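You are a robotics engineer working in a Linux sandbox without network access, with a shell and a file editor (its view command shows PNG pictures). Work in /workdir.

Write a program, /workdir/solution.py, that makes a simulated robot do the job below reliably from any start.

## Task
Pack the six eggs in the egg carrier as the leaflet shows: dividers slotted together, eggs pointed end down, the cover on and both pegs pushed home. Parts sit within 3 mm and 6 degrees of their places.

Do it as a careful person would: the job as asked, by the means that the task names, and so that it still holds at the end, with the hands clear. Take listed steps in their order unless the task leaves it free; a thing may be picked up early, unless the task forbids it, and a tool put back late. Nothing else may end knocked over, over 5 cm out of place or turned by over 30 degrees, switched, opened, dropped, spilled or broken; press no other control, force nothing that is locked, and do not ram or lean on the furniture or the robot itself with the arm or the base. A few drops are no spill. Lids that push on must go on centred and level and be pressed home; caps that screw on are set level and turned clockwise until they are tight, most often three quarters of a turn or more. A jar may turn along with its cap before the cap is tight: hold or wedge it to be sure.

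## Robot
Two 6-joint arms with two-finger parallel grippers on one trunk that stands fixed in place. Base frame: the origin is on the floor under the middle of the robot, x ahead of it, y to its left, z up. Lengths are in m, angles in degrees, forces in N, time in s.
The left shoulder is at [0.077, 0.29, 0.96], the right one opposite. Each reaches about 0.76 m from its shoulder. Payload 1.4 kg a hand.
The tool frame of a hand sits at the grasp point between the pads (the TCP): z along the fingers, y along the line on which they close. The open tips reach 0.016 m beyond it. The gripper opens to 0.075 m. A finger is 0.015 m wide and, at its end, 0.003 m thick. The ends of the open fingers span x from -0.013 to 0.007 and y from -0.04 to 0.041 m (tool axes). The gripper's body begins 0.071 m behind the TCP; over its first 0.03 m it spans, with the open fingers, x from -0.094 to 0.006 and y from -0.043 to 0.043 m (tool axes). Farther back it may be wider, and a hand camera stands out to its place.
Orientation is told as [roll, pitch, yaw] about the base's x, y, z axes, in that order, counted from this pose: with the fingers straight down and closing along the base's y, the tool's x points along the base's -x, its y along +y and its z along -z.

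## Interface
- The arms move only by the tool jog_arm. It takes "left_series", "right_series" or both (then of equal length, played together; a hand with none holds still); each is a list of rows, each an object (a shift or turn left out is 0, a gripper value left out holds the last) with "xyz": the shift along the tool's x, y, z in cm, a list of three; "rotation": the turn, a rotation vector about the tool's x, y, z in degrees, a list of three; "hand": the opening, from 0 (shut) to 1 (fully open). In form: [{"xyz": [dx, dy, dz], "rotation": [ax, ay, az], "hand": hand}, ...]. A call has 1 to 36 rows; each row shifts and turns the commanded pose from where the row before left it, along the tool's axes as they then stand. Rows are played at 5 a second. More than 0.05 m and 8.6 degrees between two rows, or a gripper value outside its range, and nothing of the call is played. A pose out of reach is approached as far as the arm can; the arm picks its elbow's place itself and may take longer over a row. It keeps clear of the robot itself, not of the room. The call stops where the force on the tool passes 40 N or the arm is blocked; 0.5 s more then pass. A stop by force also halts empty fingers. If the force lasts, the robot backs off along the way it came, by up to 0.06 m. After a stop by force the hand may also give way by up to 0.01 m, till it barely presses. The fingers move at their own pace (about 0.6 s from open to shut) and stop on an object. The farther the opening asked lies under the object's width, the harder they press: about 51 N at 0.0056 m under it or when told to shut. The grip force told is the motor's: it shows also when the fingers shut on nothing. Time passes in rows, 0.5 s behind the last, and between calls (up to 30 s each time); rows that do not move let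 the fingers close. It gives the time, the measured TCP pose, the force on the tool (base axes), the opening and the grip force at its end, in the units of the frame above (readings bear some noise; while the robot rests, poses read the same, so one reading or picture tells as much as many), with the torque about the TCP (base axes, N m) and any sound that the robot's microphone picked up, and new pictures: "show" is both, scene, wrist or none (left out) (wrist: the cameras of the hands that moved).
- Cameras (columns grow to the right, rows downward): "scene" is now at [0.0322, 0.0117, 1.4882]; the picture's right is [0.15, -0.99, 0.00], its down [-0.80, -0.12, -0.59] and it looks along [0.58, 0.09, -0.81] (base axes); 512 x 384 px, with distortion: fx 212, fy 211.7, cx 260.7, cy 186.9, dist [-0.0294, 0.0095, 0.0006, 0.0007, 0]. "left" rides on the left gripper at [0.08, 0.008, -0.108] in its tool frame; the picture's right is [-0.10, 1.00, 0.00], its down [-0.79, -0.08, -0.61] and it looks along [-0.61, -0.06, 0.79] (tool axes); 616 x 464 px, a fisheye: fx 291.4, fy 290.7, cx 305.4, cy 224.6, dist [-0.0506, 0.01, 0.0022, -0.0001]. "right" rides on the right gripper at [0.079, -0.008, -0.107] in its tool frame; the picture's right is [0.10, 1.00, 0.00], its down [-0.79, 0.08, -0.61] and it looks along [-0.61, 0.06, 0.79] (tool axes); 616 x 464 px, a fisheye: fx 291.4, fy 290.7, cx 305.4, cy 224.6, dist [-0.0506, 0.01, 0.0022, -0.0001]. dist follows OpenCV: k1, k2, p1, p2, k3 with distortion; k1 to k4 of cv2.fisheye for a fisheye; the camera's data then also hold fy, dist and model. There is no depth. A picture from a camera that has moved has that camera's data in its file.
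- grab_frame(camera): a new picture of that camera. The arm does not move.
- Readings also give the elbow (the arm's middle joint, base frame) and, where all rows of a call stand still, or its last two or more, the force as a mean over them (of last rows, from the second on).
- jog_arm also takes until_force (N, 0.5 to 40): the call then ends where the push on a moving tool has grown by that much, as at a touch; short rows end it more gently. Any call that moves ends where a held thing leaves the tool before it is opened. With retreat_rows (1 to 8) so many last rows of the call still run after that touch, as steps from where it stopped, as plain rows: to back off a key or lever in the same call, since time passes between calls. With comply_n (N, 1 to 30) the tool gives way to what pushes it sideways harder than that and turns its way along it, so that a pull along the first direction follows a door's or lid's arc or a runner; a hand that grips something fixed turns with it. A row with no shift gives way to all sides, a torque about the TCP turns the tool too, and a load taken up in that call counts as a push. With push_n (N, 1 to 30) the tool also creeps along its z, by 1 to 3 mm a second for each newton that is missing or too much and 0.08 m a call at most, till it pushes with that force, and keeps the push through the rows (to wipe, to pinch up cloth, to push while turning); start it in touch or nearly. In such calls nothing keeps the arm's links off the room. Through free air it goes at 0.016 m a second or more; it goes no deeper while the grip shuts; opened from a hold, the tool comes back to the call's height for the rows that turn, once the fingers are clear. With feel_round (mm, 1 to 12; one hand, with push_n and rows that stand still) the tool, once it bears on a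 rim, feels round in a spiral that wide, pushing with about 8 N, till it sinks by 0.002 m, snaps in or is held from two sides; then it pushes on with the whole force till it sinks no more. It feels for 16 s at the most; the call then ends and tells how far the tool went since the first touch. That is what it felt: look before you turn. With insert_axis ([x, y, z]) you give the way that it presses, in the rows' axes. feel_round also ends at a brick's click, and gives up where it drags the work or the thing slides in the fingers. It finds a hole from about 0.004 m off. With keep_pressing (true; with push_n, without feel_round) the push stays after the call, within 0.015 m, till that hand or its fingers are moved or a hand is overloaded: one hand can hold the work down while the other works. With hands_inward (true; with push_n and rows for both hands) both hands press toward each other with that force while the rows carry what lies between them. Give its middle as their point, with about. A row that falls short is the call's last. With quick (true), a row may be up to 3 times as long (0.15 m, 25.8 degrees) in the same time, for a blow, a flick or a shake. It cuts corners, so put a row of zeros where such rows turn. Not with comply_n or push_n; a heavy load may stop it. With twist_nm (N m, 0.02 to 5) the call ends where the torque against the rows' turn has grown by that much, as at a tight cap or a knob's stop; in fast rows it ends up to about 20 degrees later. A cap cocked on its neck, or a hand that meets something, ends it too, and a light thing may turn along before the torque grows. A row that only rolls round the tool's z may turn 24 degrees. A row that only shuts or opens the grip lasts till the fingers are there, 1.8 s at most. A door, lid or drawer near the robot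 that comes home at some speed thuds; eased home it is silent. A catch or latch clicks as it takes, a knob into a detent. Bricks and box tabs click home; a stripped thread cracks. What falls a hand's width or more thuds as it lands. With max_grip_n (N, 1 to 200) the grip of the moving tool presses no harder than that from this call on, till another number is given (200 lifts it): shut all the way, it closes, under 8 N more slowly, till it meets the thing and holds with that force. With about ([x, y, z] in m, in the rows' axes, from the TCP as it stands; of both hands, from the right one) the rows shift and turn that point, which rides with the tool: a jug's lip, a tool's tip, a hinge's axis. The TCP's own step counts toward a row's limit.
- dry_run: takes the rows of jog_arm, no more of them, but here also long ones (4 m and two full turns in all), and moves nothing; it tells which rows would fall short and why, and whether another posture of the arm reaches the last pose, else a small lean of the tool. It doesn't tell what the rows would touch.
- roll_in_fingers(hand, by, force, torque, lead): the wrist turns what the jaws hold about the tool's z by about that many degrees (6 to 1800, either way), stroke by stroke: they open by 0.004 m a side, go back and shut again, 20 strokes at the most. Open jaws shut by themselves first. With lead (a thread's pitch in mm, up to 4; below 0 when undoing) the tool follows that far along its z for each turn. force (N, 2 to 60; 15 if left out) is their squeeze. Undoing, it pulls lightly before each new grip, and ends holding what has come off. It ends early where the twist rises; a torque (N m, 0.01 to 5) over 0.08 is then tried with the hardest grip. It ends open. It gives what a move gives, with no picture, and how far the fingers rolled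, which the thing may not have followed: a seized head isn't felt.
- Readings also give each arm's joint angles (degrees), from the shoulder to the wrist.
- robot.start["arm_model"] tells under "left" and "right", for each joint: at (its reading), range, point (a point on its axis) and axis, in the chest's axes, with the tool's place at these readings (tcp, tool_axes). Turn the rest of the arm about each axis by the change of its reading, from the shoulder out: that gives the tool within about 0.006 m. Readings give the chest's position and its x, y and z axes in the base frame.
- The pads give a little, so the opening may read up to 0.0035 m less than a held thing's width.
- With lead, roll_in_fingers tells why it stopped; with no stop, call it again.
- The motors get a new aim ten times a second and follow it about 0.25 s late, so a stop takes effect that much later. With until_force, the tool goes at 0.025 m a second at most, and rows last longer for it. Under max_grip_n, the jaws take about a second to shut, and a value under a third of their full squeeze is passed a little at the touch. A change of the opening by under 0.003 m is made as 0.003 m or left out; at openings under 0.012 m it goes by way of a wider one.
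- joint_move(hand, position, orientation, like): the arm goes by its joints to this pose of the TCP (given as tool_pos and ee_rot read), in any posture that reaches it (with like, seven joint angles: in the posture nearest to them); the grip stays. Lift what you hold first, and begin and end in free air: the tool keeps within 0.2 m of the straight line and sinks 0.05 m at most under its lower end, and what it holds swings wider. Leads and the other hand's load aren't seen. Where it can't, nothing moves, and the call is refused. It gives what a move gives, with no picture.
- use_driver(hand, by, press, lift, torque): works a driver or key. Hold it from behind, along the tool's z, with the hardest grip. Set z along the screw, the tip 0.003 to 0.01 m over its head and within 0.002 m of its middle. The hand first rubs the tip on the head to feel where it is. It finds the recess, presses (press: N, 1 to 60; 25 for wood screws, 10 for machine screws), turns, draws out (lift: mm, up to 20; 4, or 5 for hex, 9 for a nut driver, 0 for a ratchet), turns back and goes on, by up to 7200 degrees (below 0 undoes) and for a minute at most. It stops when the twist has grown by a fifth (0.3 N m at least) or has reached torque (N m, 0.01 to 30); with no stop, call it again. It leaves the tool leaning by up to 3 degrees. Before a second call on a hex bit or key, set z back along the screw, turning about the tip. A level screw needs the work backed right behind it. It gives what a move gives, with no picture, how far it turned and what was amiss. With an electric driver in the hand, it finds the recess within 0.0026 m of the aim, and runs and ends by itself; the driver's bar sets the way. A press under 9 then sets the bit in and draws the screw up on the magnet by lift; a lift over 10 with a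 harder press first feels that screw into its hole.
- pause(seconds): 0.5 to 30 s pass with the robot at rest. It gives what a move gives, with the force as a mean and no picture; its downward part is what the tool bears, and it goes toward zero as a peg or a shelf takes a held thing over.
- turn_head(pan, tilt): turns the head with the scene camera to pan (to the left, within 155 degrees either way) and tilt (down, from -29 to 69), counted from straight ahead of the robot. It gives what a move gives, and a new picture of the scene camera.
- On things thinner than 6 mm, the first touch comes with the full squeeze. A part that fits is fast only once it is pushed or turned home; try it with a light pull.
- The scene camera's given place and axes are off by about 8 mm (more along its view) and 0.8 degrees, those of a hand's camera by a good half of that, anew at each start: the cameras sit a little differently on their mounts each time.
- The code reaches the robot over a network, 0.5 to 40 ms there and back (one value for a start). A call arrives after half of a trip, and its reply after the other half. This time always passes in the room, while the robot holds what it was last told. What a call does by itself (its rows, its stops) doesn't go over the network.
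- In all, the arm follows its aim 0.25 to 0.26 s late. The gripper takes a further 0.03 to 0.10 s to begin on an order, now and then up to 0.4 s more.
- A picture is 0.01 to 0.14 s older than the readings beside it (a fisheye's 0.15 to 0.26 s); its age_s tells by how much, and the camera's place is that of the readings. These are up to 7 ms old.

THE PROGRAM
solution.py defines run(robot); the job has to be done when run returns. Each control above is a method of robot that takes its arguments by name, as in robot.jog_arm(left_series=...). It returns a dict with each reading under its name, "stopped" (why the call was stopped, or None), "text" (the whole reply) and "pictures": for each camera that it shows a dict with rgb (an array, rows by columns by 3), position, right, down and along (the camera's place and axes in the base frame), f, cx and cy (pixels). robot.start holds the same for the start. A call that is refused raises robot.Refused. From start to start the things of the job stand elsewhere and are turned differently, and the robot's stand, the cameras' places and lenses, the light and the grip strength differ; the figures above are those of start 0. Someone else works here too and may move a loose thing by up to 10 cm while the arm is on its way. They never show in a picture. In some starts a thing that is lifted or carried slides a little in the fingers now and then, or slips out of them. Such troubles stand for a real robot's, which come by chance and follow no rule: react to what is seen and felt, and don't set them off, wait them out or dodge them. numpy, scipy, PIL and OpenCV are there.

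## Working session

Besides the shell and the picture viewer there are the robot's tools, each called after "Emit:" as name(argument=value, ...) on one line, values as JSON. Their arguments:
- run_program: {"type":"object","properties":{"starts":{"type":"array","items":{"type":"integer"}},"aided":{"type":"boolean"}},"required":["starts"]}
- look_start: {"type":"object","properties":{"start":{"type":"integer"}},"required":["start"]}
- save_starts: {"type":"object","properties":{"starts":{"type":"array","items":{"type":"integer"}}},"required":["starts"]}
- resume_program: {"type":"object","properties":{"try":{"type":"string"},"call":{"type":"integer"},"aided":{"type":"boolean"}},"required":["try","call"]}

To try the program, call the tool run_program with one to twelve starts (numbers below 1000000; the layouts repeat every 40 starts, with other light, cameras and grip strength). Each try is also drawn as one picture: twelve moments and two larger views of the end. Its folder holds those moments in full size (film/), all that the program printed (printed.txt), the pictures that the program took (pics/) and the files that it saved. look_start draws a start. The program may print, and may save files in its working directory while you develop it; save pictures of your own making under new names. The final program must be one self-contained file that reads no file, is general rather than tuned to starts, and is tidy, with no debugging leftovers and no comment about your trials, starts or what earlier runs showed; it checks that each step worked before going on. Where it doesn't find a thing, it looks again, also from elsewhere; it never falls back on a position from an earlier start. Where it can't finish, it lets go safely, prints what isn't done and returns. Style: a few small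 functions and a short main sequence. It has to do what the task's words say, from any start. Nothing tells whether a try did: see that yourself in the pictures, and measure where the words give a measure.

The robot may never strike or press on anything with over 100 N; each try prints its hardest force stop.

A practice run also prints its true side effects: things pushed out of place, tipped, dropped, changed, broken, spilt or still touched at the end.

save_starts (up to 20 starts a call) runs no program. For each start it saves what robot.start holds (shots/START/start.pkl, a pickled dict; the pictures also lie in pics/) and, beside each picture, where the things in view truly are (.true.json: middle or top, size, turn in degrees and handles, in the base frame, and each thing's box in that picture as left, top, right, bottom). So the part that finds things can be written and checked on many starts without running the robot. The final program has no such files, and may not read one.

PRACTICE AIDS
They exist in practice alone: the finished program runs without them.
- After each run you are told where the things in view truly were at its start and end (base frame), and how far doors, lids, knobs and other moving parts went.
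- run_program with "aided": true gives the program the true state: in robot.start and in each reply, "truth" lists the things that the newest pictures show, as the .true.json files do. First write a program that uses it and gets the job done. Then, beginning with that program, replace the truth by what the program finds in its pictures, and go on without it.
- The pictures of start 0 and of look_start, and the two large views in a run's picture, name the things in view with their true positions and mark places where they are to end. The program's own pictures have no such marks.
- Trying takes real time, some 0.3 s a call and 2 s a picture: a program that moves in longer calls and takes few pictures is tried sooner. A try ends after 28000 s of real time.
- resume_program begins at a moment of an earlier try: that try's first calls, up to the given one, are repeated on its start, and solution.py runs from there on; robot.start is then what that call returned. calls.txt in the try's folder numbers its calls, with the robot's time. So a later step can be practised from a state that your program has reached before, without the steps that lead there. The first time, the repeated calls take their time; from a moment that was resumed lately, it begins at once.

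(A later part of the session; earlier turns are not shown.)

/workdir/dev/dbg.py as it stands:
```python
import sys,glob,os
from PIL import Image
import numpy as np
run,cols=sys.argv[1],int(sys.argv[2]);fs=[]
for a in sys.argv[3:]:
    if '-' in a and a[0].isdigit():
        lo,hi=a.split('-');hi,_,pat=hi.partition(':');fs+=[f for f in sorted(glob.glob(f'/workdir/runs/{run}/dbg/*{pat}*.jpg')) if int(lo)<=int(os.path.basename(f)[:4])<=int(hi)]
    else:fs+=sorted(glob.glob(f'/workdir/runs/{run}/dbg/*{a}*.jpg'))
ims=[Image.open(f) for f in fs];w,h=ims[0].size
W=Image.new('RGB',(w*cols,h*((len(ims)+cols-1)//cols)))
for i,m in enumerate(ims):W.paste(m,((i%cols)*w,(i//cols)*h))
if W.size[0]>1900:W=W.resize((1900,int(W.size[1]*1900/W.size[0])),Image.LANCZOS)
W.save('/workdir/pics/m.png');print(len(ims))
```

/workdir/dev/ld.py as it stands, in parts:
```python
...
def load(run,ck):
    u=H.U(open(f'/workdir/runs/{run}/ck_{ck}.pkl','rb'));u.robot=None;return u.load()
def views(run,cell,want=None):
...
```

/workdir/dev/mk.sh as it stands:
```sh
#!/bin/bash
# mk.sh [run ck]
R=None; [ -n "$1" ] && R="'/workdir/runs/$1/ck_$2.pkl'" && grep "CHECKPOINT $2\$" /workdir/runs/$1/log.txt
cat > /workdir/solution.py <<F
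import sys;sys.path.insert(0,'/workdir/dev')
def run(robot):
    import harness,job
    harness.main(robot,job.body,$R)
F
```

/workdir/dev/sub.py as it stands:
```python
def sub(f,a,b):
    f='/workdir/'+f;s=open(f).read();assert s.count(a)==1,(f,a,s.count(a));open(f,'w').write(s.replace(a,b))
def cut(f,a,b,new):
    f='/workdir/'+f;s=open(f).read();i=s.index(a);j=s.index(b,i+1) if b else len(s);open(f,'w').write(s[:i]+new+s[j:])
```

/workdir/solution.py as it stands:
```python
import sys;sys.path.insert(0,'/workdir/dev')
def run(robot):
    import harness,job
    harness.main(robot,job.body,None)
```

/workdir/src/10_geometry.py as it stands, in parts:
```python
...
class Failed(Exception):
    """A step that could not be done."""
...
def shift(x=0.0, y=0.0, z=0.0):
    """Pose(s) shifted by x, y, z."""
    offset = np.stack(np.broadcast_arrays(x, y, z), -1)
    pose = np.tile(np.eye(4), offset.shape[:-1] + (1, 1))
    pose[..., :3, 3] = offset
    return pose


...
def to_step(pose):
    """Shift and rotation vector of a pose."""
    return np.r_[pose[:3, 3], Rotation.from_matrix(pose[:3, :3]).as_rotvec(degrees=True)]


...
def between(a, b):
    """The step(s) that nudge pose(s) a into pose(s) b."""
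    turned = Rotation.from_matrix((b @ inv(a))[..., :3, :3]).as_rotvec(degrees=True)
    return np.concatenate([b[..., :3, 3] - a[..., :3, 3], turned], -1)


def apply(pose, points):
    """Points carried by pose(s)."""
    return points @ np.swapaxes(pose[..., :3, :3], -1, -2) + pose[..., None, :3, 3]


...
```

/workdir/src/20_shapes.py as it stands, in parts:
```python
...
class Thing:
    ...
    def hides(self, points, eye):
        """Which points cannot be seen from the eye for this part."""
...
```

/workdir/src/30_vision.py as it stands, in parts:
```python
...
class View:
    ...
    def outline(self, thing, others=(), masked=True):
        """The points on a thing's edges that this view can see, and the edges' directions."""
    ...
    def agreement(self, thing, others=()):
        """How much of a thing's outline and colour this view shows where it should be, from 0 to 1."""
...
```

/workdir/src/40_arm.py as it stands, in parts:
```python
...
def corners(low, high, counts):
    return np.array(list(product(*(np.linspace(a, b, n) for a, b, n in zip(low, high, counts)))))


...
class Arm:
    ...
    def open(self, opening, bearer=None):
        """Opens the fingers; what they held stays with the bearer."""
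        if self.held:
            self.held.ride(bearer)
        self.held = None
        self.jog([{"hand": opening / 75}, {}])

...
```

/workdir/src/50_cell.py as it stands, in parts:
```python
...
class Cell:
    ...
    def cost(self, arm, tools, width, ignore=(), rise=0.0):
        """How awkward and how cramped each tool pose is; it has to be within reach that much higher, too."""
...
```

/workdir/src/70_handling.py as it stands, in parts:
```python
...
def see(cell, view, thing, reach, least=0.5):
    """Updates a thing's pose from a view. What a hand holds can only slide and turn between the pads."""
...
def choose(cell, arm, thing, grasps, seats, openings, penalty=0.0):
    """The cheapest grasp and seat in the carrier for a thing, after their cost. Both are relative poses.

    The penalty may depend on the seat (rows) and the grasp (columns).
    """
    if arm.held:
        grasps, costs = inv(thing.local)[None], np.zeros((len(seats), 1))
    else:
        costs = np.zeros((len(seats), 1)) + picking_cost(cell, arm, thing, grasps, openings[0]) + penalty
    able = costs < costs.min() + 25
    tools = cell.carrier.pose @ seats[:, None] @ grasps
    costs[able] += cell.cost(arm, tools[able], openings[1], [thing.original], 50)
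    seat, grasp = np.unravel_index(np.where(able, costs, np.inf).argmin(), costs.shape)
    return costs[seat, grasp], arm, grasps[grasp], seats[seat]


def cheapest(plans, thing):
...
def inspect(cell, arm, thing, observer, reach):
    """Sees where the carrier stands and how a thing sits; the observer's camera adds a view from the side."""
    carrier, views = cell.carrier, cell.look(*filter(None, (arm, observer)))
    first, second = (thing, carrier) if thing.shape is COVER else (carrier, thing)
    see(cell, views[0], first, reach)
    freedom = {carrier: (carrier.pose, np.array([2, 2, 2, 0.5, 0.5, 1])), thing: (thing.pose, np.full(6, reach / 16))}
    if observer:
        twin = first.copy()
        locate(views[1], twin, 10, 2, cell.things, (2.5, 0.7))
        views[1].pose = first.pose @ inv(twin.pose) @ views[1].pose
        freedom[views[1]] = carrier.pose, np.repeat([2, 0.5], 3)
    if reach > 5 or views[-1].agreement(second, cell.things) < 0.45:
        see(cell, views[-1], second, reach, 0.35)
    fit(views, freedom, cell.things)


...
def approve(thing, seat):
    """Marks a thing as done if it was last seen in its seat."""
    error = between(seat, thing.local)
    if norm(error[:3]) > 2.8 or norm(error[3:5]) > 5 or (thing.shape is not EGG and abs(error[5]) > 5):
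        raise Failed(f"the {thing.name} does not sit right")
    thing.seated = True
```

View /workdir/pics/m.png

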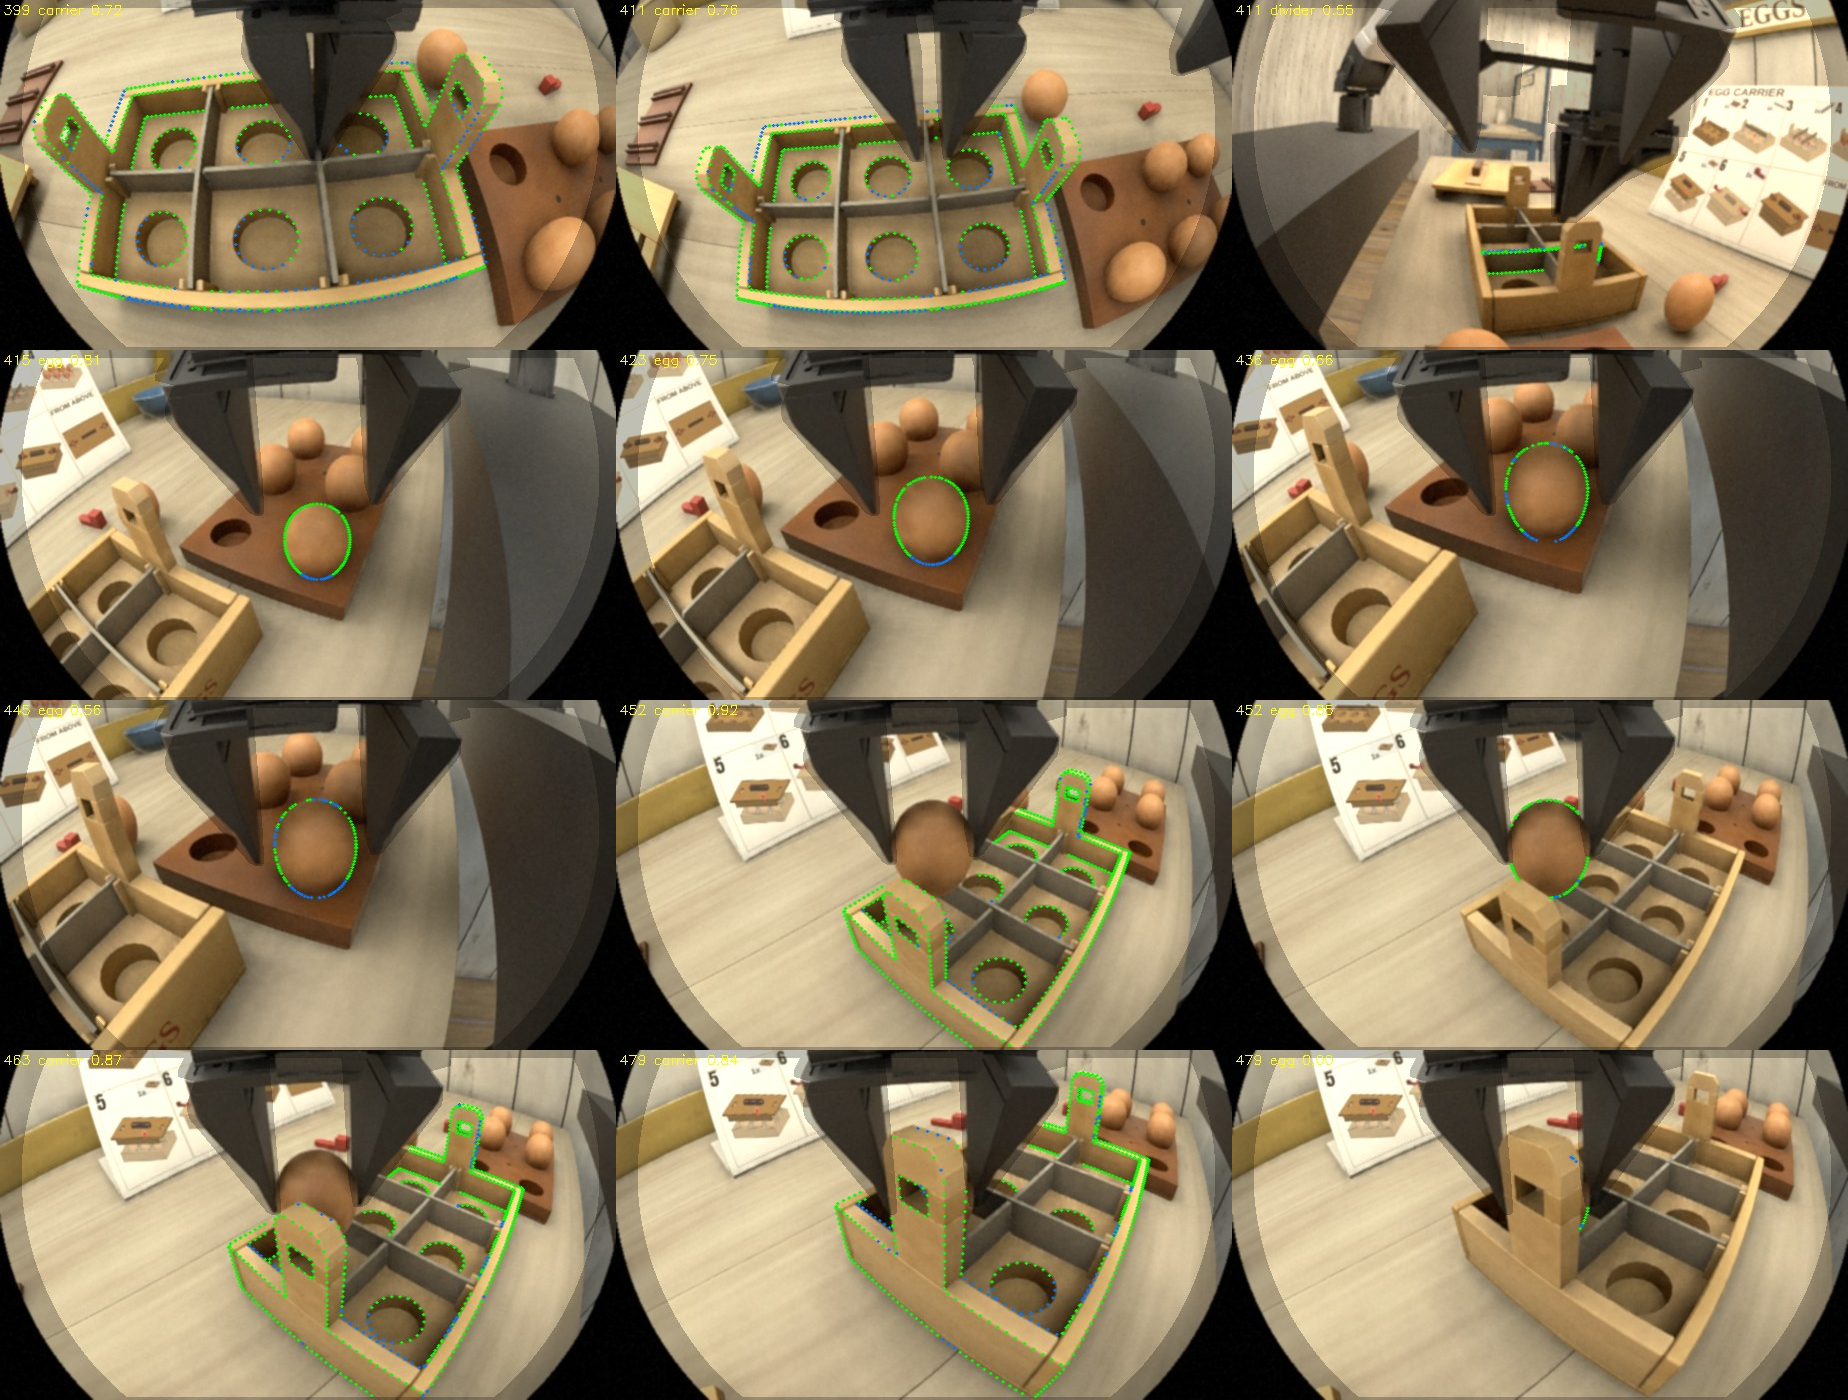

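```bash
cd /workdir; PYTHONPATH=dev python3 - <<'E'
from sub import *
sub('src/70_handling.py','''    if reach > 5 or views[-1].agreement(second, cell.things) < 0.45:
        see(cell, views[-1], second, reach, 0.35)
''','''    if len(views[-1].outline(second, cell.things)[0]) > 30:
        if reach > 5 or views[-1].agreement(second, cell.things) < 0.4:
            see(cell, views[-1], second, reach, 0.3)
''')
sub('src/70_handling.py','''    costs[able] += cell.cost(arm, tools[able], openings[1], [thing.original], 50)
''','''    costs[able] += cell.cost(arm, tools[able], openings[1], [thing.original], 50)
    for i, j in zip(*np.nonzero(able & (costs < costs[able].min() + 5))):
        sights = apply(cell.carrier.pose @ seats[i] @ shift(*thing.shape.middle), corners((-8, -8, 20), (8, 8, 20), (2, 2, 1)))
        costs[i, j] += 5 * cell.carrier.hides(sights, (tools[i, j] @ arm.mount)[:3, 3]).mean()
''')
sub('src/70_handling.py','''    error = between(seat, thing.local)
    if norm(error[:3]) > 2.8 or norm(error[3:5]) > 5 or (thing.shape is not EGG and abs(error[5]) > 5):
        raise Failed(f"the {thing.name} does not sit right")
    thing.seated = True
''','''    centre = shift(*thing.shape.middle)
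    error = to_step(inv(seat @ centre) @ thing.local @ centre) * (thing.name != "divider", 1, 1, 1, 1, thing.shape is not EGG)
    if norm(error[:3]) > 2.8 or norm(error[3:]) > 5:
        raise Failed(f"the {thing.name} does not sit right")
    thing.seated = True
    if thing.name == "divider":
        thing.local = seat
''')
E
cat > dev/tr.py <<'E'
"""true poses of parts relative to the carrier, from the last aided frame that shows them"""
import pickle,sys,numpy as np
st,log=pickle.load(open(f'/workdir/runs/{sys.argv[1]}/rec.pkl','rb'));pat=sys.argv[2] if sys.argv[2:] else '';prev={}
for i,(n,k,d) in enumerate(log):
    T=d.get('truth') or []
    if n!='grab_frame':continue
    C=[t for t in T if t['name']=='egg carrier']
    if not C:continue
    c=np.array(C[0]['centre'])*1000;a=np.radians(C[0]['yaw']);R=np.array([[np.cos(a),np.sin(a),0],[-np.sin(a),np.cos(a),0],[0,0,1]])
    r=[]
    for t in T:
        p=R@(np.array(t['centre'])*1000-(c[0],c[1],740))
        if t is not C[0] and pat in t['name'] and abs(p[0])<150 and abs(p[1])<75:r.append('%s(%.0f,%.0f,%.0f t%s y%.0f)'%(t['name'].split()[-1][:3],*p,t.get('tilt'),t['yaw']-C[0]['yaw']))
    s=' '.join(r)
    if s!=prev and r:print(i+1,s)
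    prev=s
E
dev/mk.sh 013_start22 5
```

```text
 411  CHECKPOINT 5
```

Emit:
resume_program(try="013_start22", call=411, aided=true)

```text
start 22: the program ran to its end; ended at 543 s after 199 calls; force stops 0; side effects: market egg is still touched; picture: runs/014_start22/film.png
truly, at the start (base frame, m): egg carrier middle [0.358, 0.151, 0.791], turned -139.0 degrees; long divider middle [0.41, 0.44, 0.76], turned -90.0 degrees; short divider middle [0.46, 0.44, 0.76], turned -90.0 degrees; short divider middle [0.51, 0.44, 0.76], turned -90.0 degrees; brown egg middle [0.247, -0.075, 0.774], turned -90.0 degrees; brown egg middle [0.419, -0.053, 0.768], turned 170.0 degrees; brown egg middle [0.247, -0.15, 0.774], turned -90.0 degrees; brown egg middle [0.322, -0.15, 0.774], turned -90.0 degrees; brown egg middle [0.247, -0.225, 0.774], turned -90.0 degrees; brown egg middle [0.322, -0.225, 0.774], turned -90.0 degrees; carrier cover middle [0.293, 0.431, 0.768], turned 80.0 degrees; locking peg middle [0.505, -0.024, 0.75], turned -166.0 degrees; locking peg middle [0.411, -0.219, 0.75], turned 103.0 degrees; leaflet middle [0.708, 0.038, 0.873], turned -84.0 degrees
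truly, at the end (base frame, m): egg carrier middle [0.314, 0.106, 0.791], turned -82.0 degrees; long divider middle [0.314, 0.105, 0.772], turned 98.0 degrees; short divider middle [0.309, 0.136, 0.772], turned -172.0 degrees; short divider middle [0.319, 0.075, 0.772], turned 8.0 degrees; brown egg middle [0.337, 0.172, 0.814], turned 29.0 degrees; brown egg middle [0.419, -0.053, 0.768], turned 170.0 degrees; brown egg middle [0.247, -0.15, 0.774], turned -90.0 degrees; brown egg middle [0.322, -0.15, 0.774], turned -90.0 degrees; brown egg middle [0.247, -0.225, 0.774], turned -90.0 degrees; brown egg middle [0.322, -0.225, 0.774], turned -90.0 degrees; carrier cover middle [0.293, 0.431, 0.768], turned 80.0 degrees; locking peg middle [0.505, -0.024, 0.75], turned -166.0 degrees; locking peg middle [0.411, -0.219, 0.75], turned 103.0 degrees; leaflet middle [0.708, 0.038, 0.873], turned -84.0 degrees
EXC Failed('the egg does not go into its place')
cpu 6
```

```bash
cd /workdir; sed -n '/PUT/,/Traceback/p' runs/014_start22/log.txt | head -24| cut -c1-150; python3 - <<'E'
import pickle,numpy as np
st,log=pickle.load(open('/workdir/runs/014_start22/rec.pkl','rb'))
for i,(n,k,d) in enumerate(log):
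    if 45<i<80 and n!='grab_frame':print(i+1,d['right_tool_pos'],d['right_force'],d['right_ft_torque'])
E
python3 dev/dbg.py 014_start22 3 30-85
```

```text
  23  PUT
  24    travel l [358.0 149.1 845.6] q [-24.  23. 109.  50.  11.  75.]
  26      see l carrier 0.80 moved [1.1 1.5 -1.1 -0.2 0.2 -0.0]
  26      see l egg 0.90 moved [0.9 1.0 0.3 2.8 -2.4 -0.0]
  26    => egg [61.0 -28.2 65.0] ypr [22.3 -1.8 -3.7] grip [4.7 -0.3 40.2] F [-0.9 -1.1 0.3]
  33    slide l 7 calls way [4.6 3.1 -16.8] err [0.5 -0.1 -0.3 0.0 -0.0 0.0] lead [1.4 -0.9 0.7]
  35      see l carrier 0.76 moved [-0.3 -0.4 0.5 0.0 0.1 0.1]
  35    => egg [62.3 -31.7 47.2] ypr [22.4 0.1 -0.2] grip [4.8 -0.3 40.2] F [-0.8 -0.6 -0.2]
  49    slide l 14 calls way [-0.8 -0.4 -29.2] err [-1.0 0.5 -0.6 0.2 0.1 -0.0] lead [-2.4 1.6 4.7]
  51      see l carrier 0.65 moved [-2.2 2.8 -0.8 -0.3 -0.4 0.5]
  51    => egg [59.4 -32.5 18.4] ypr [22.1 -0.8 0.3] grip [4.8 -0.3 40.1] F [0.5 -0.1 -1.0]
  61    slide l 10 calls way [-2.0 2.9 -12.5] err [2.5 -1.7 7.4 -0.4 -1.3 0.1] lead [-8.0 8.0 -8.0]
  63      see l carrier 0.61 moved [0.4 1.3 0.4 0.3 0.4 0.9]
  63    => egg [58.3 -34.8 12.8] ypr [21.6 1.6 -1.3] grip [4.8 -0.3 40.0] F [-1.3 -2.2 9.6]
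  66    slide l 2 calls way [-3.0 4.1 4.6] err [1.9 -1.8 -0.4 -0.4 -0.7 -0.0] lead [-1.8 2.1 1.2]
  73    slide l 7 calls way [-1.6 1.8 30.3] err [-0.7 0.2 0.2 0.0 -0.1 -0.1] lead [3.6 -0.7 5.0]
  75      see l carrier 0.74 moved [-2.1 0.5 0.3 -0.1 0.0 0.5]
  75      see l egg 0.84 moved [-0.1 -0.1 -0.0 -0.1 0.1 0.0]
  75    => egg [61.1 -33.6 48.2] ypr [22.0 0.1 -0.2] grip [4.9 -0.4 40.0] F [-1.1 0.2 -1.2]
  81    slide l 6 calls way [-2.4 0.8 -0.2] err [-0.4 0.3 -0.1 0.1 0.1 -0.1] lead [2.7 -1.0 4.2]
  83      see l carrier 0.74 moved [-0.2 -0.2 -0.1 0.1 0.1 -0.1]
  83    => egg [62.7 -30.7 47.9] ypr [22.5 -0.0 0.0] grip [4.9 -0.4 40.0] F [-0.5 0.5 -0.7]
  97    slide l 14 calls way [-0.1 -0.7 -29.9] err [0.1 0.4 -1.1 -0.0 -0.3 0.0] lead [-6.0 2.7 2.7]
  99      see l carrier 0.66 moved [-1.6 2.6 -0.9 -0.3 -0.5 0.2]
47 [0.2606, -0.3195, 0.9881] [0.1, 0.7, -0.8] [-0.01, 0.02, 0.01]
48 [0.2606, -0.3195, 0.9881] [-1.1, -0.1, -1.3] [-0.01, -0.03, 0.06]
49 [0.2606, -0.3195, 0.9882] [0.4, 0.6, -0.4] [0.01, 0.0, -0.04]
50 [0.2606, -0.3195, 0.9882] [0.1, 0.3, -0.8] [-0.01, 0.01, 0.02]
52 [0.2606, -0.3195, 0.9882] [0.0, -0.2, -0.2] [0.03, -0.03, 0.0]
53 [0.2606, -0.3195, 0.9882] [0.6, -0.5, -0.8] [-0.02, -0.04, 0.03]
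54 [0.2606, -0.3195, 0.9882] [0.3, 0.8, -0.6] [-0.01, -0.04, 0.01]
55 [0.2606, -0.3195, 0.9882] [0.2, 0.8, -0.7] [0.0, -0.02, -0.02]
56 [0.2607, -0.3195, 0.9882] [0.8, 0.4, -0.6] [0.0, 0.0, 0.01]
57 [0.2607, -0.3195, 0.9882] [1.2, 0.4, -0.1] [-0.02, 0.01, 0.01]
58 [0.2607, -0.3195, 0.9882] [-0.6, 0.0, 0.3] [-0.02, 0.04, -0.03]
59 [0.2607, -0.3195, 0.9882] [-0.6, 0.2, 0.6] [0.03, 0.0, 0.0]
60 [0.2607, -0.3195, 0.9883] [0.5, 0.0, -1.1] [-0.02, -0.03, 0.05]
61 [0.2607, -0.3195, 0.9883] [0.6, -0.3, 0.4] [-0.03, 0.02, -0.01]
62 [0.2607, -0.3195, 0.9883] [-0.7, 0.6, -0.4] [-0.05, 0.02, 0.01]
64 [0.2607, -0.3195, 0.9883] [-1.0, -1.0, -0.2] [0.02, 0.02, 0.0]
65 [0.2607, -0.3195, 0.9883] [0.3, 0.5, -0.8] [-0.02, -0.03, 0.01]
66 [0.2607, -0.3195, 0.9883] [0.1, 0.6, -0.7] [-0.01, -0.01, -0.01]
67 [0.2607, -0.3195, 0.9883] [-1.1, 0.4, -0.1] [-0.01, -0.01, -0.01]
68 [0.2607, -0.3195, 0.9883] [0.3, 0.2, -0.5] [0.0, -0.02, 0.0]
69 [0.2607, -0.3196, 0.9883] [-0.3, 0.0, -0.6] [-0.01, -0.02, 0.0]
70 [0.2607, -0.3196, 0.9883] [-1.1, 0.7, -1.2] [0.0, 0.02, 0.0]
71 [0.2607, -0.3196, 0.9883] [-0.3, 1.1, -0.4] [-0.01, -0.01, -0.02]
72 [0.2607, -0.3196, 0.9883] [-0.3, 0.4, -0.1] [0.0, -0.01, -0.01]
73 [0.2607, -0.3196, 0.9883] [-0.5, -1.0, -0.3] [0.02, -0.02, -0.04]
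74 [0.2607, -0.3196, 0.9884] [0.2, 0.8, 0.2] [0.03, 0.0, 0.01]
76 [0.2607, -0.3196, 0.9884] [0.1, 0.4, -0.5] [-0.01, -0.02, 0.01]
77 [0.2607, -0.3196, 0.9884] [0.3, -0.6, 0.2] [-0.02, -0.02, 0.02]
78 [0.2607, -0.3196, 0.9884] [0.4, -0.1, -0.5] [0.0, -0.02, 0.02]
79 [0.2607, -0.3196, 0.9884] [-0.2, -0.2, 0.1] [-0.01, -0.03, 0.01]
80 [0.2608, -0.3196, 0.9884] [-0.8, 0.3, -0.1] [-0.01, -0.02, 0.01]
6
```

View /workdir/pics/m.png

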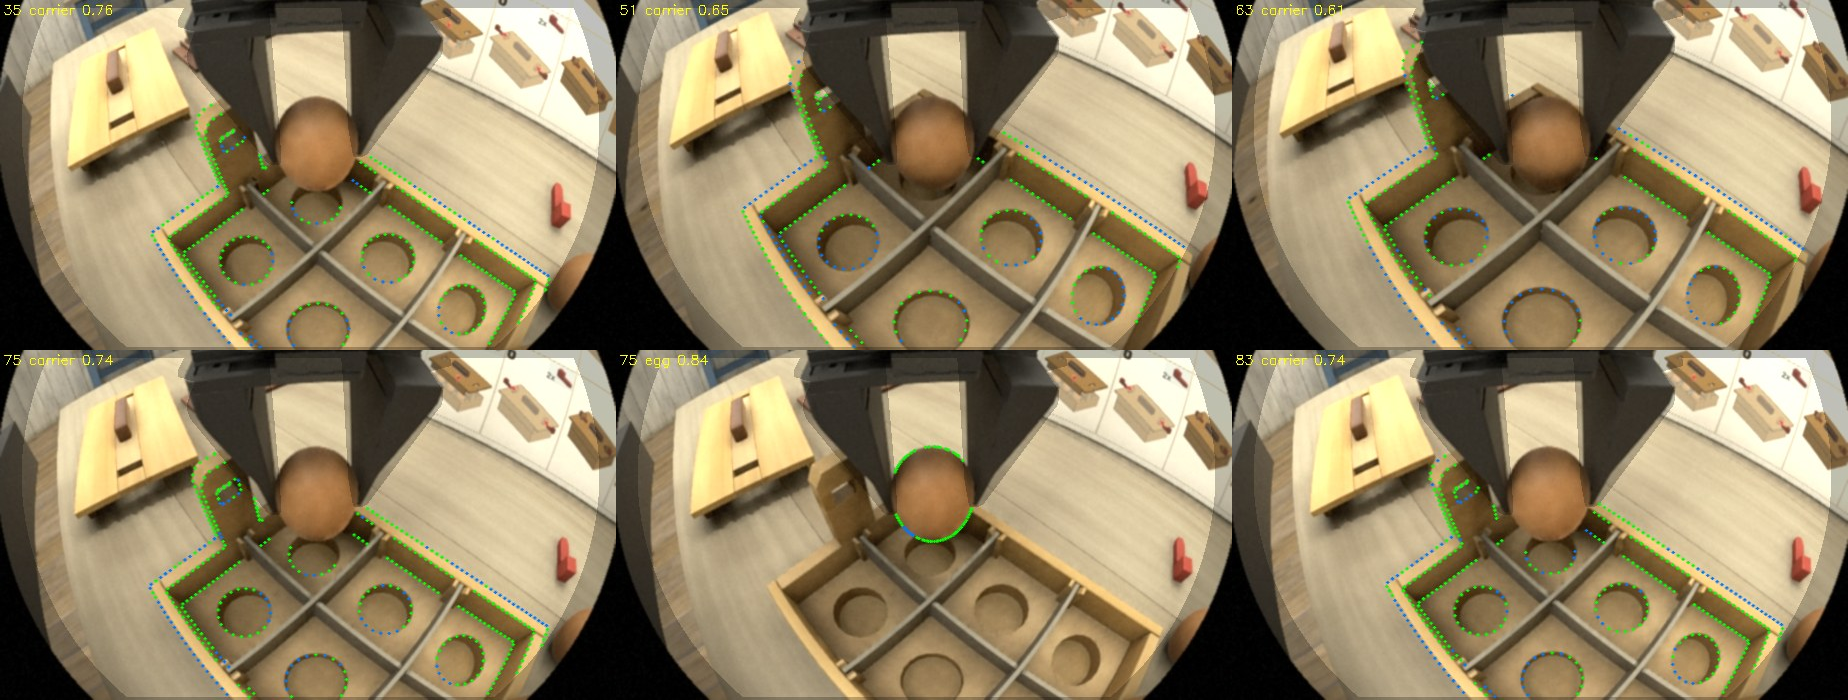

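```bash
cd /workdir && wc -l src/*.py dev/*.py && cat src/10_geometry.py src/20_shapes.py
```

```text
   117 src/10_geometry.py
   198 src/20_shapes.py
   309 src/30_vision.py
   109 src/40_arm.py
   136 src/50_cell.py
   136 src/60_survey.py
   156 src/70_handling.py
   192 src/80_steps.py
    11 src/90_main.py
    20 dev/an1.py
    40 dev/an2.py
    20 dev/an3.py
    34 dev/an4.py
    18 dev/an5.py
    13 dev/an6.py
    33 dev/an7.py
    34 dev/an8.py
    38 dev/an9.py
    26 dev/col.py
    13 dev/col_hyst.py
    13 dev/col_survey.py
    13 dev/dbg.py
    39 dev/ex.py
    71 dev/harness.py
     9 dev/job.py
     9 dev/job_grip.py
    35 dev/kin.py
    13 dev/ld.py
    40 dev/lib.py
    64 dev/meas1.py
    62 dev/meas2.py
    69 dev/meas3.py
    23 dev/meas4.py
    55 dev/meas5.py
    31 dev/meas6.py
    18 dev/mont.py
    12 dev/plot.py
    33 dev/rec.py
    14 dev/rect.py
     4 dev/sub.py
    12 dev/t1.py
    22 dev/t2.py
     9 dev/t3.py
    13 dev/t4.py
    30 dev/t5.py
    17 dev/t6.py
    13 dev/t7.py
    23 dev/t8.py
    13 dev/t9.py
    16 dev/tr.py
     8 dev/truth.py
    56 dev/vis.py
  2512 total
"""Packs six eggs in the egg carrier: dividers, eggs, cover, pegs.

Lengths are in mm and angles in degrees. A pose is a 4 x 4 matrix in the base frame.
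"""
from itertools import product

import cv2
import numpy as np
from scipy.optimize import least_squares
from scipy.spatial.transform import Rotation

TABLE = 740.0


class Failed(Exception):
    """A step that could not be done."""


# ---------------------------------------------------------------- poses

def shift(x=0.0, y=0.0, z=0.0):
    """Pose(s) shifted by x, y, z."""
    offset = np.stack(np.broadcast_arrays(x, y, z), -1)
    pose = np.tile(np.eye(4), offset.shape[:-1] + (1, 1))
    pose[..., :3, 3] = offset
    return pose


def turn(axis, angle):
    """Pose(s) turned about the axis "x", "y" or "z"."""
    i, j = {"x": (1, 2), "y": (2, 0), "z": (0, 1)}[axis]
    angle = np.radians(angle)
    pose = np.tile(np.eye(4), angle.shape + (1, 1))
    pose[..., i, i] = pose[..., j, j] = np.cos(angle)
    pose[..., j, i], pose[..., i, j] = np.sin(angle), -np.sin(angle)
    return pose


def to_pose(step):
    """Pose of a shift and a rotation vector."""
    pose = shift(*step[:3])
    pose[:3, :3] = Rotation.from_rotvec(step[3:], degrees=True).as_matrix()
    return pose


def to_step(pose):
    """Shift and rotation vector of a pose."""
    return np.r_[pose[:3, 3], Rotation.from_matrix(pose[:3, :3]).as_rotvec(degrees=True)]


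def nudged(pose, step):
    """The pose shifted and turned in place by a step that is given in base axes."""
    result = to_pose(np.r_[0, 0, 0, step[3:]]) @ pose
    result[:3, 3] = pose[:3, 3] + step[:3]
    return result


def between(a, b):
    """The step(s) that nudge pose(s) a into pose(s) b."""
    turned = Rotation.from_matrix((b @ inv(a))[..., :3, :3]).as_rotvec(degrees=True)
    return np.concatenate([b[..., :3, 3] - a[..., :3, 3], turned], -1)


def apply(pose, points):
    """Points carried by pose(s)."""
    return points @ np.swapaxes(pose[..., :3, :3], -1, -2) + pose[..., None, :3, 3]


def heading(pose):
    return np.degrees(np.arctan2(pose[..., 1, 0], pose[..., 0, 0]))


def flat(x, y, yaw=0.0, height=0.0):
    """Pose(s) lying level on the table."""
    return shift(x, y, TABLE + height) @ turn("z", yaw)


inv, norm = np.linalg.inv, np.linalg.norm
DOWN = turn("y", 180.0)


# ---------------------------------------------------------------- kinematics

UPPER_ARM, FOREARM, WRIST, TOOL = 264.0, (245.0, 60.0), 74.0, shift(44.0, 0.0, 166.5)


def links(root, q):
    """Poses of the elbow, the wrist and the tool for joints q = (pan, shoulder, elbow, pitch, roll, spin)."""
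    pan, shoulder, elbow, pitch, roll, spin = np.moveaxis(q, -1, 0)
    a = shift(*root) @ turn("z", pan) @ shift(20.0) @ turn("y", shoulder) @ shift(z=UPPER_ARM)
    b = a @ turn("y", elbow - 90) @ shift(FOREARM[0], 0.0, FOREARM[1])
    c = b @ turn("y", pitch - 90) @ shift(z=-WRIST) @ turn("x", roll) @ turn("z", spin) @ DOWN @ TOOL
    return a, b, c


def forward(root, q):
    return links(root, q)[2]


def inverse(root, tool):
    """Joints for tool pose(s), and the reach that is left (below 0: too far, the arm stops short)."""
    wrist = tool @ inv(DOWN @ TOOL)
    x, y, z = np.moveaxis(wrist[..., :3, 3] - root, -1, 0)
    pan = np.degrees(np.arctan2(y, x))
    local = turn("z", -pan) @ wrist
    lean = np.arctan2(local[..., 0, 2], local[..., 2, 2])
    roll = np.arcsin(np.clip(-local[..., 1, 2], -1, 1))
    spin = np.arctan2(local[..., 1, 0], local[..., 1, 1])
    out, up = np.hypot(x, y) - 20 + WRIST * np.sin(lean), z + WRIST * np.cos(lean)
    fore, crank = np.hypot(*FOREARM), np.arctan2(*FOREARM[::-1])
    spare = UPPER_ARM + fore - np.hypot(out, up)
    span = np.minimum(np.hypot(out, up), UPPER_ARM + fore - 3)
    bend = np.arccos(np.clip((span ** 2 - UPPER_ARM ** 2 - fore ** 2) / (2 * UPPER_ARM * fore), -1, 1))
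    shoulder = np.arccos(np.clip(up / span, -1, 1)) - np.arctan2(fore * np.sin(bend), UPPER_ARM + fore * np.cos(bend))
    elbow = bend + crank
    angles = np.degrees([shoulder, elbow, lean + np.pi - shoulder - elbow, roll, spin])
    return np.stack([pan, *angles], -1), spare


# ---------------------------------------------------------------- shapes

# Mean and spread of (log red/green, log green/blue, log green), relative to the table top.
COLOURS = {
    "wood": ((0.14, 0.26, -0.3), (0.065, 0.11, 0.9)),
    "egg": ((0.29, 0.27, -0.4), (0.07, 0.10, 0.7)),
    "red": ((0.75, 0.0, -1.0), (0.25, 0.20, 1.0)),
    "brown": ((0.27, 0.04, -1.0), (0.12, 0.11, 0.6)),
    "dark": ((0.05, -0.04, -1.1), (0.30, 0.14, 0.55)),
}


def along(line, spacing):
    """Evenly spaced points on a polyline, and its direction at each."""
    points, directions = [], []
    for a, b in zip(np.array(line[:-1], float), np.array(line[1:], float)):
        count = max(1, round(norm(b - a) / spacing))
        points.append(a + (np.arange(count)[:, None] + 0.5) / count * (b - a))
        directions.append(np.tile((b - a) / norm(b - a), (count, 1)))
    return np.concatenate(points), np.concatenate(directions)


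def mirrored(items, signs=((1, 1), (1, -1), (-1, 1), (-1, -1))):
    """Polylines or boxes (pairs of corners) together with their mirror images in x and y."""
    return [np.array(item, float) * (sx, sy, 1) for item in items for sx, sy in signs]


def circle(x, y, z, radius):
    return [(x + radius * np.cos(a), y + radius * np.sin(a), z) for a in np.linspace(0, 2 * np.pi, 21)]


def block(x, y, bottom, top):
    """The edges of one quarter of a centred box."""
    return [[(0, y, z), (x, y, z), (x, 0, z)] for z in (bottom, top)] + [[(x, y, bottom), (x, y, top)]]


class Shape:
    """A part's edges, and boxes that fill it. The origin is the middle of its underside."""

    rounding = 0.0

    def __init__(self, colour, lines, boxes, spacing=4.0, symmetry=180):
        self.colour, self.lines, self.symmetry = colour, lines, symmetry
        self.points, self.directions = map(np.concatenate, zip(*(along(line, spacing) for line in lines)))
        self.boxes = np.unique(np.sort(np.array(boxes, float), axis=1), axis=0)
        self.middle = (self.points.min(0) + self.points.max(0)) / 2
        self.radius = norm(self.points[:, :2], axis=1).max()

    def edges(self, eye):
        return self.points, self.directions


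class EggShape:
    """An egg standing on its pointed end; its only edge is its outline."""

    colour, symmetry, rounding, radius, middle = "egg", 0, 21.5, 21.5, np.array([0.0, 0.0, 29.0])
    boxes = np.array([[(0.0, 0.0, 23.0), (0.0, 0.0, 34.5)]])

    def __init__(self):
        polar, around = np.arccos(np.linspace(-0.999, 0.999, 3000)), np.arange(3000) * np.pi * (3 - 5 ** 0.5)
        self.points = self.surface(polar, around)
        normals = np.cross(self.surface(polar, around + 1e-4) - self.points,
                           self.surface(polar + 1e-4, around) - self.points)
        self.normals = normals / norm(normals, axis=1, keepdims=True)

    @staticmethod
    def surface(polar, around):
        radius = 21.45 * np.sin(polar) ** 0.87 * (1 - 0.08 * np.cos(polar))
        return np.stack([radius * np.cos(around), radius * np.sin(around), 28 * (1 - np.cos(polar))], -1)

    def edges(self, eye):
        rays = (self.points - eye) / norm(self.points - eye, axis=1, keepdims=True)
        grazing = np.abs((rays * self.normals).sum(1)) < 0.03
        return self.points[grazing], np.cross(self.normals[grazing], rays[grazing])


def divider_shape(half):
    ends = [[(half, 1.5, z), (half, 1.5, 23.5 - z)] for z in (1.5, 3)]
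    return Shape("dark", mirrored(block(half, 1.5, 0, 23.5) + ends), [((-half, -1.5, 0), (half, 1.5, 23.5))])


def closed_shape(cover):
    """The carrier with the cover on it; the cover's pose is relative to the carrier."""
    return Shape("wood", CARRIER.lines + [apply(cover, line) for line in COVER.lines],
                 [*CARRIER.boxes, *apply(cover, COVER.boxes)])


def rack_shape(slots):
    """The rack with the dividers that still stand in the given slots."""
    lines, boxes = mirrored(block(45, 70, 0, 8)), [((-45, -70, 0), (45, 70, 8))]
    for index, (shape, place) in enumerate(RACK_SLOTS):
        y = place[1, 3]
        lines += [[(-45, y + side, 17), (45, y + side, 17)] for side in (-5.5, 5.5)]
        boxes += [((-45, y - 5.5, 0), (45, y + 5.5, 17))]
        if index in slots:
            lines += [apply(place, line) for line in shape.lines]
            boxes += list(apply(place, shape.boxes))
    return Shape("dark", lines, boxes, symmetry=360)


EGG_SEAT = 6.0
CUPS = [(x, y) for x in (-62, 0, 62) for y in (-31, 31)]
CARRIER = Shape(
    "wood",
    mirrored([[(0, 70, 44), (103, 70, 44), (103, 14, 44)], [(0, 70, 0), (103, 70, 0), (103, 0, 0)],
              [(103, 70, 0), (103, 70, 44)], [(0, 62, 44), (24, 62, 44)], [(38, 62, 44), (93, 62, 44), (93, 14, 44)],
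              [(0, 62, 20), (24, 62, 20)], [(38, 62, 20), (93, 62, 20), (93, 8, 20)]]
             + [[(x, 14, 44), (x, 14, 96), (x, 9, 102), (x, 0, 102)] for x in (93, 103)]
             + [[(x, 0, 77.3), (x, 7, 77.3), (x, 7, 88.4), (x, 0, 88.4)] for x in (93, 103)])
    + [circle(x, y, 20, 17) for x, y in CUPS],
    mirrored([((-103, -70, 0), (103, 70, 20)), ((-103, 62, 0), (103, 70, 44)), ((93, -70, 0), (103, 70, 44)),
              ((93, -14, 0), (103, 14, 77.3)), ((93, 7, 0), (103, 14, 96)), ((93, -9, 88.4), (103, 9, 102))]))
COVER = Shape(
    "wood",
    mirrored(block(126, 70, 27, 34) + block(45, 8, 34, 56)
             + [[(91.5, 0, 34), (91.5, 15.5, 34), (104.5, 15.5, 34), (104.5, 0, 34)],
                [(0, 70, 0), (103, 70, 0), (103, 70, 27)]]),
    mirrored([((-126, -70, 27), (126, 70, 34)), ((-45, -8, 34), (45, 8, 56)), ((-103, 62, 0), (103, 70, 27))]))
PEG = Shape(
    "red",
    mirrored([[(-24.6, 0, z), (-24.6, 6.6, z), (-7.4, 6.6, z), (-7.4, 0, z)] for z in (0.4, 19.6)]
             + [[(x, 6.6, 0), (x, 6.6, 20)] for x in (-24.6, -7.4)]
             + [[(-7, 6, z), (18, 6, z), (25, 3.5, z), (25, 0, z)] for z in (0, 7)], ((1, 1), (1, -1))),
    [((-24.6, -6.6, 0.4), (-7.4, 6.6, 19.6)), ((-7, -6, 0), (18, 6, 7)), ((18, -3.5, 0), (25, 3.5, 7))], 2.0, 360)
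TRAY = Shape("brown", mirrored(block(110, 70, 0, 15)), [((-110, -70, 0), (110, 70, 15))])
EGG, LONG, SHORT = EggShape(), divider_shape(92), divider_shape(61)
RACK_SLOTS = [(LONG, shift(0, -50, 8)), (SHORT, shift(0, 0, 8)), (SHORT, shift(0, 50, 8))]

# Where the parts belong, relative to the carrier.
DIVIDER_SEATS = [shift(z=20.0), shift(31, 0, 20) @ turn("z", 90.0), shift(-31, 0, 20) @ turn("z", 90.0)]
EGG_SEATS = [shift(x, y, EGG_SEAT) for x, y in CUPS]
COVER_SEAT = shift(z=44.0)
PEG_SEATS = [shift(96, 0, 78) @ turn("z", 180.0), shift(-96, 0, 78)]

# A finger's outer front edge and inner rear edge in the tool frame, with y counted from its pad.
FINGER_FRONT = [(6, 3.1, 14.5), (6, 5.4, 2), (6, 7.6, -11), (6, 14.7, -28), (6, 21.4, -44)]
FINGER_REAR = [(-7.1, 0.3, 14.5), (-15.4, 0.2, 5), (-24.6, 0.6, -5), (-33.6, 1.3, -15), (-42.7, 1.9, -25)]
BLADE = np.concatenate([along(line, 5)[0] for line in (
    FINGER_FRONT + [(6, 26, -56), (-72, 26, -56)], FINGER_REAR + [(-72, 2, -56)], [(6, 0, -56), (6, 0, 15.6)],
    [(8, 1.5, 15.6), (-8.5, 1.5, 15.6)], [(-7.1, 3, 14.5), (-24.6, 6.5, -5), (-42.7, 13.5, -25)])])
HEEL = np.concatenate([along(line, 7)[0] for line in (
    [(-42.7, 2, -25), (-55, 2, -37), (-70, 2, -44), (-93, 2, -48.5), (-93, 26, -48.5), (-93, 26, -70)],
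    [(-42.7, 13.5, -25), (-55, 19, -37), (-70, 22, -44), (-93, 26, -48.5)], [(-60, 26, -70), (6, 26, -70)])])


def finger(points, width, sign):
    return (np.asarray(points, float) + (0, width / 2, 0)) * (1, sign, 1)


def fingers(width):
    return [finger(part, width, sign) for part in (BLADE, HEEL) for sign in (1, -1)]


class Thing:
    """A part. It stands on the table, or moves with its bearer: a hand or another part."""

    def __init__(self, name, shape, pose, bearer=None):
        self.name, self.shape, self.bearer, self.local = name, shape, bearer, pose
        self.original, self.seated = self, False

    @property
    def pose(self):
        return self.local if self.bearer is None else self.bearer.pose @ self.local

    @pose.setter
    def pose(self, pose):
        self.local = pose if self.bearer is None else inv(self.bearer.pose) @ pose

    def ride(self, bearer):
        pose, self.bearer = self.pose, bearer
        self.pose = pose

    def copy(self, move=np.eye(4)):
        """A stand-in to try out another pose with."""
        twin = Thing(self.name, self.shape, move @ self.pose)
        twin.original = self.original
        return twin

    @property
    def middle(self):
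        return apply(self.pose, self.shape.middle[None])[0]

    def distance(self, points):
        """How far each point is from the part."""
        local = apply(inv(self.pose), points)[..., None, :]
        outside = np.maximum(self.shape.boxes[:, 0] - local, local - self.shape.boxes[:, 1])
        return (norm(np.maximum(outside, 0), axis=-1) + np.minimum(outside.max(-1), 0)).min(-1) - self.shape.rounding

    def hides(self, points, eye):
        """Which points cannot be seen from the eye for this part."""
        local, eye = apply(inv(self.pose), points)[:, None], apply(inv(self.pose), eye[None])
        grow = 0.95 * self.shape.rounding - 0.2
        near = (self.shape.boxes[:, 0] - grow - local) / (eye - local + 1e-9)
        far = (self.shape.boxes[:, 1] + grow - local) / (eye - local + 1e-9)
        enter, leave = np.minimum(near, far).max(2), np.maximum(near, far).min(2)
        return ((enter < leave) & (leave > 0) & (enter < 1)).any(1)
```

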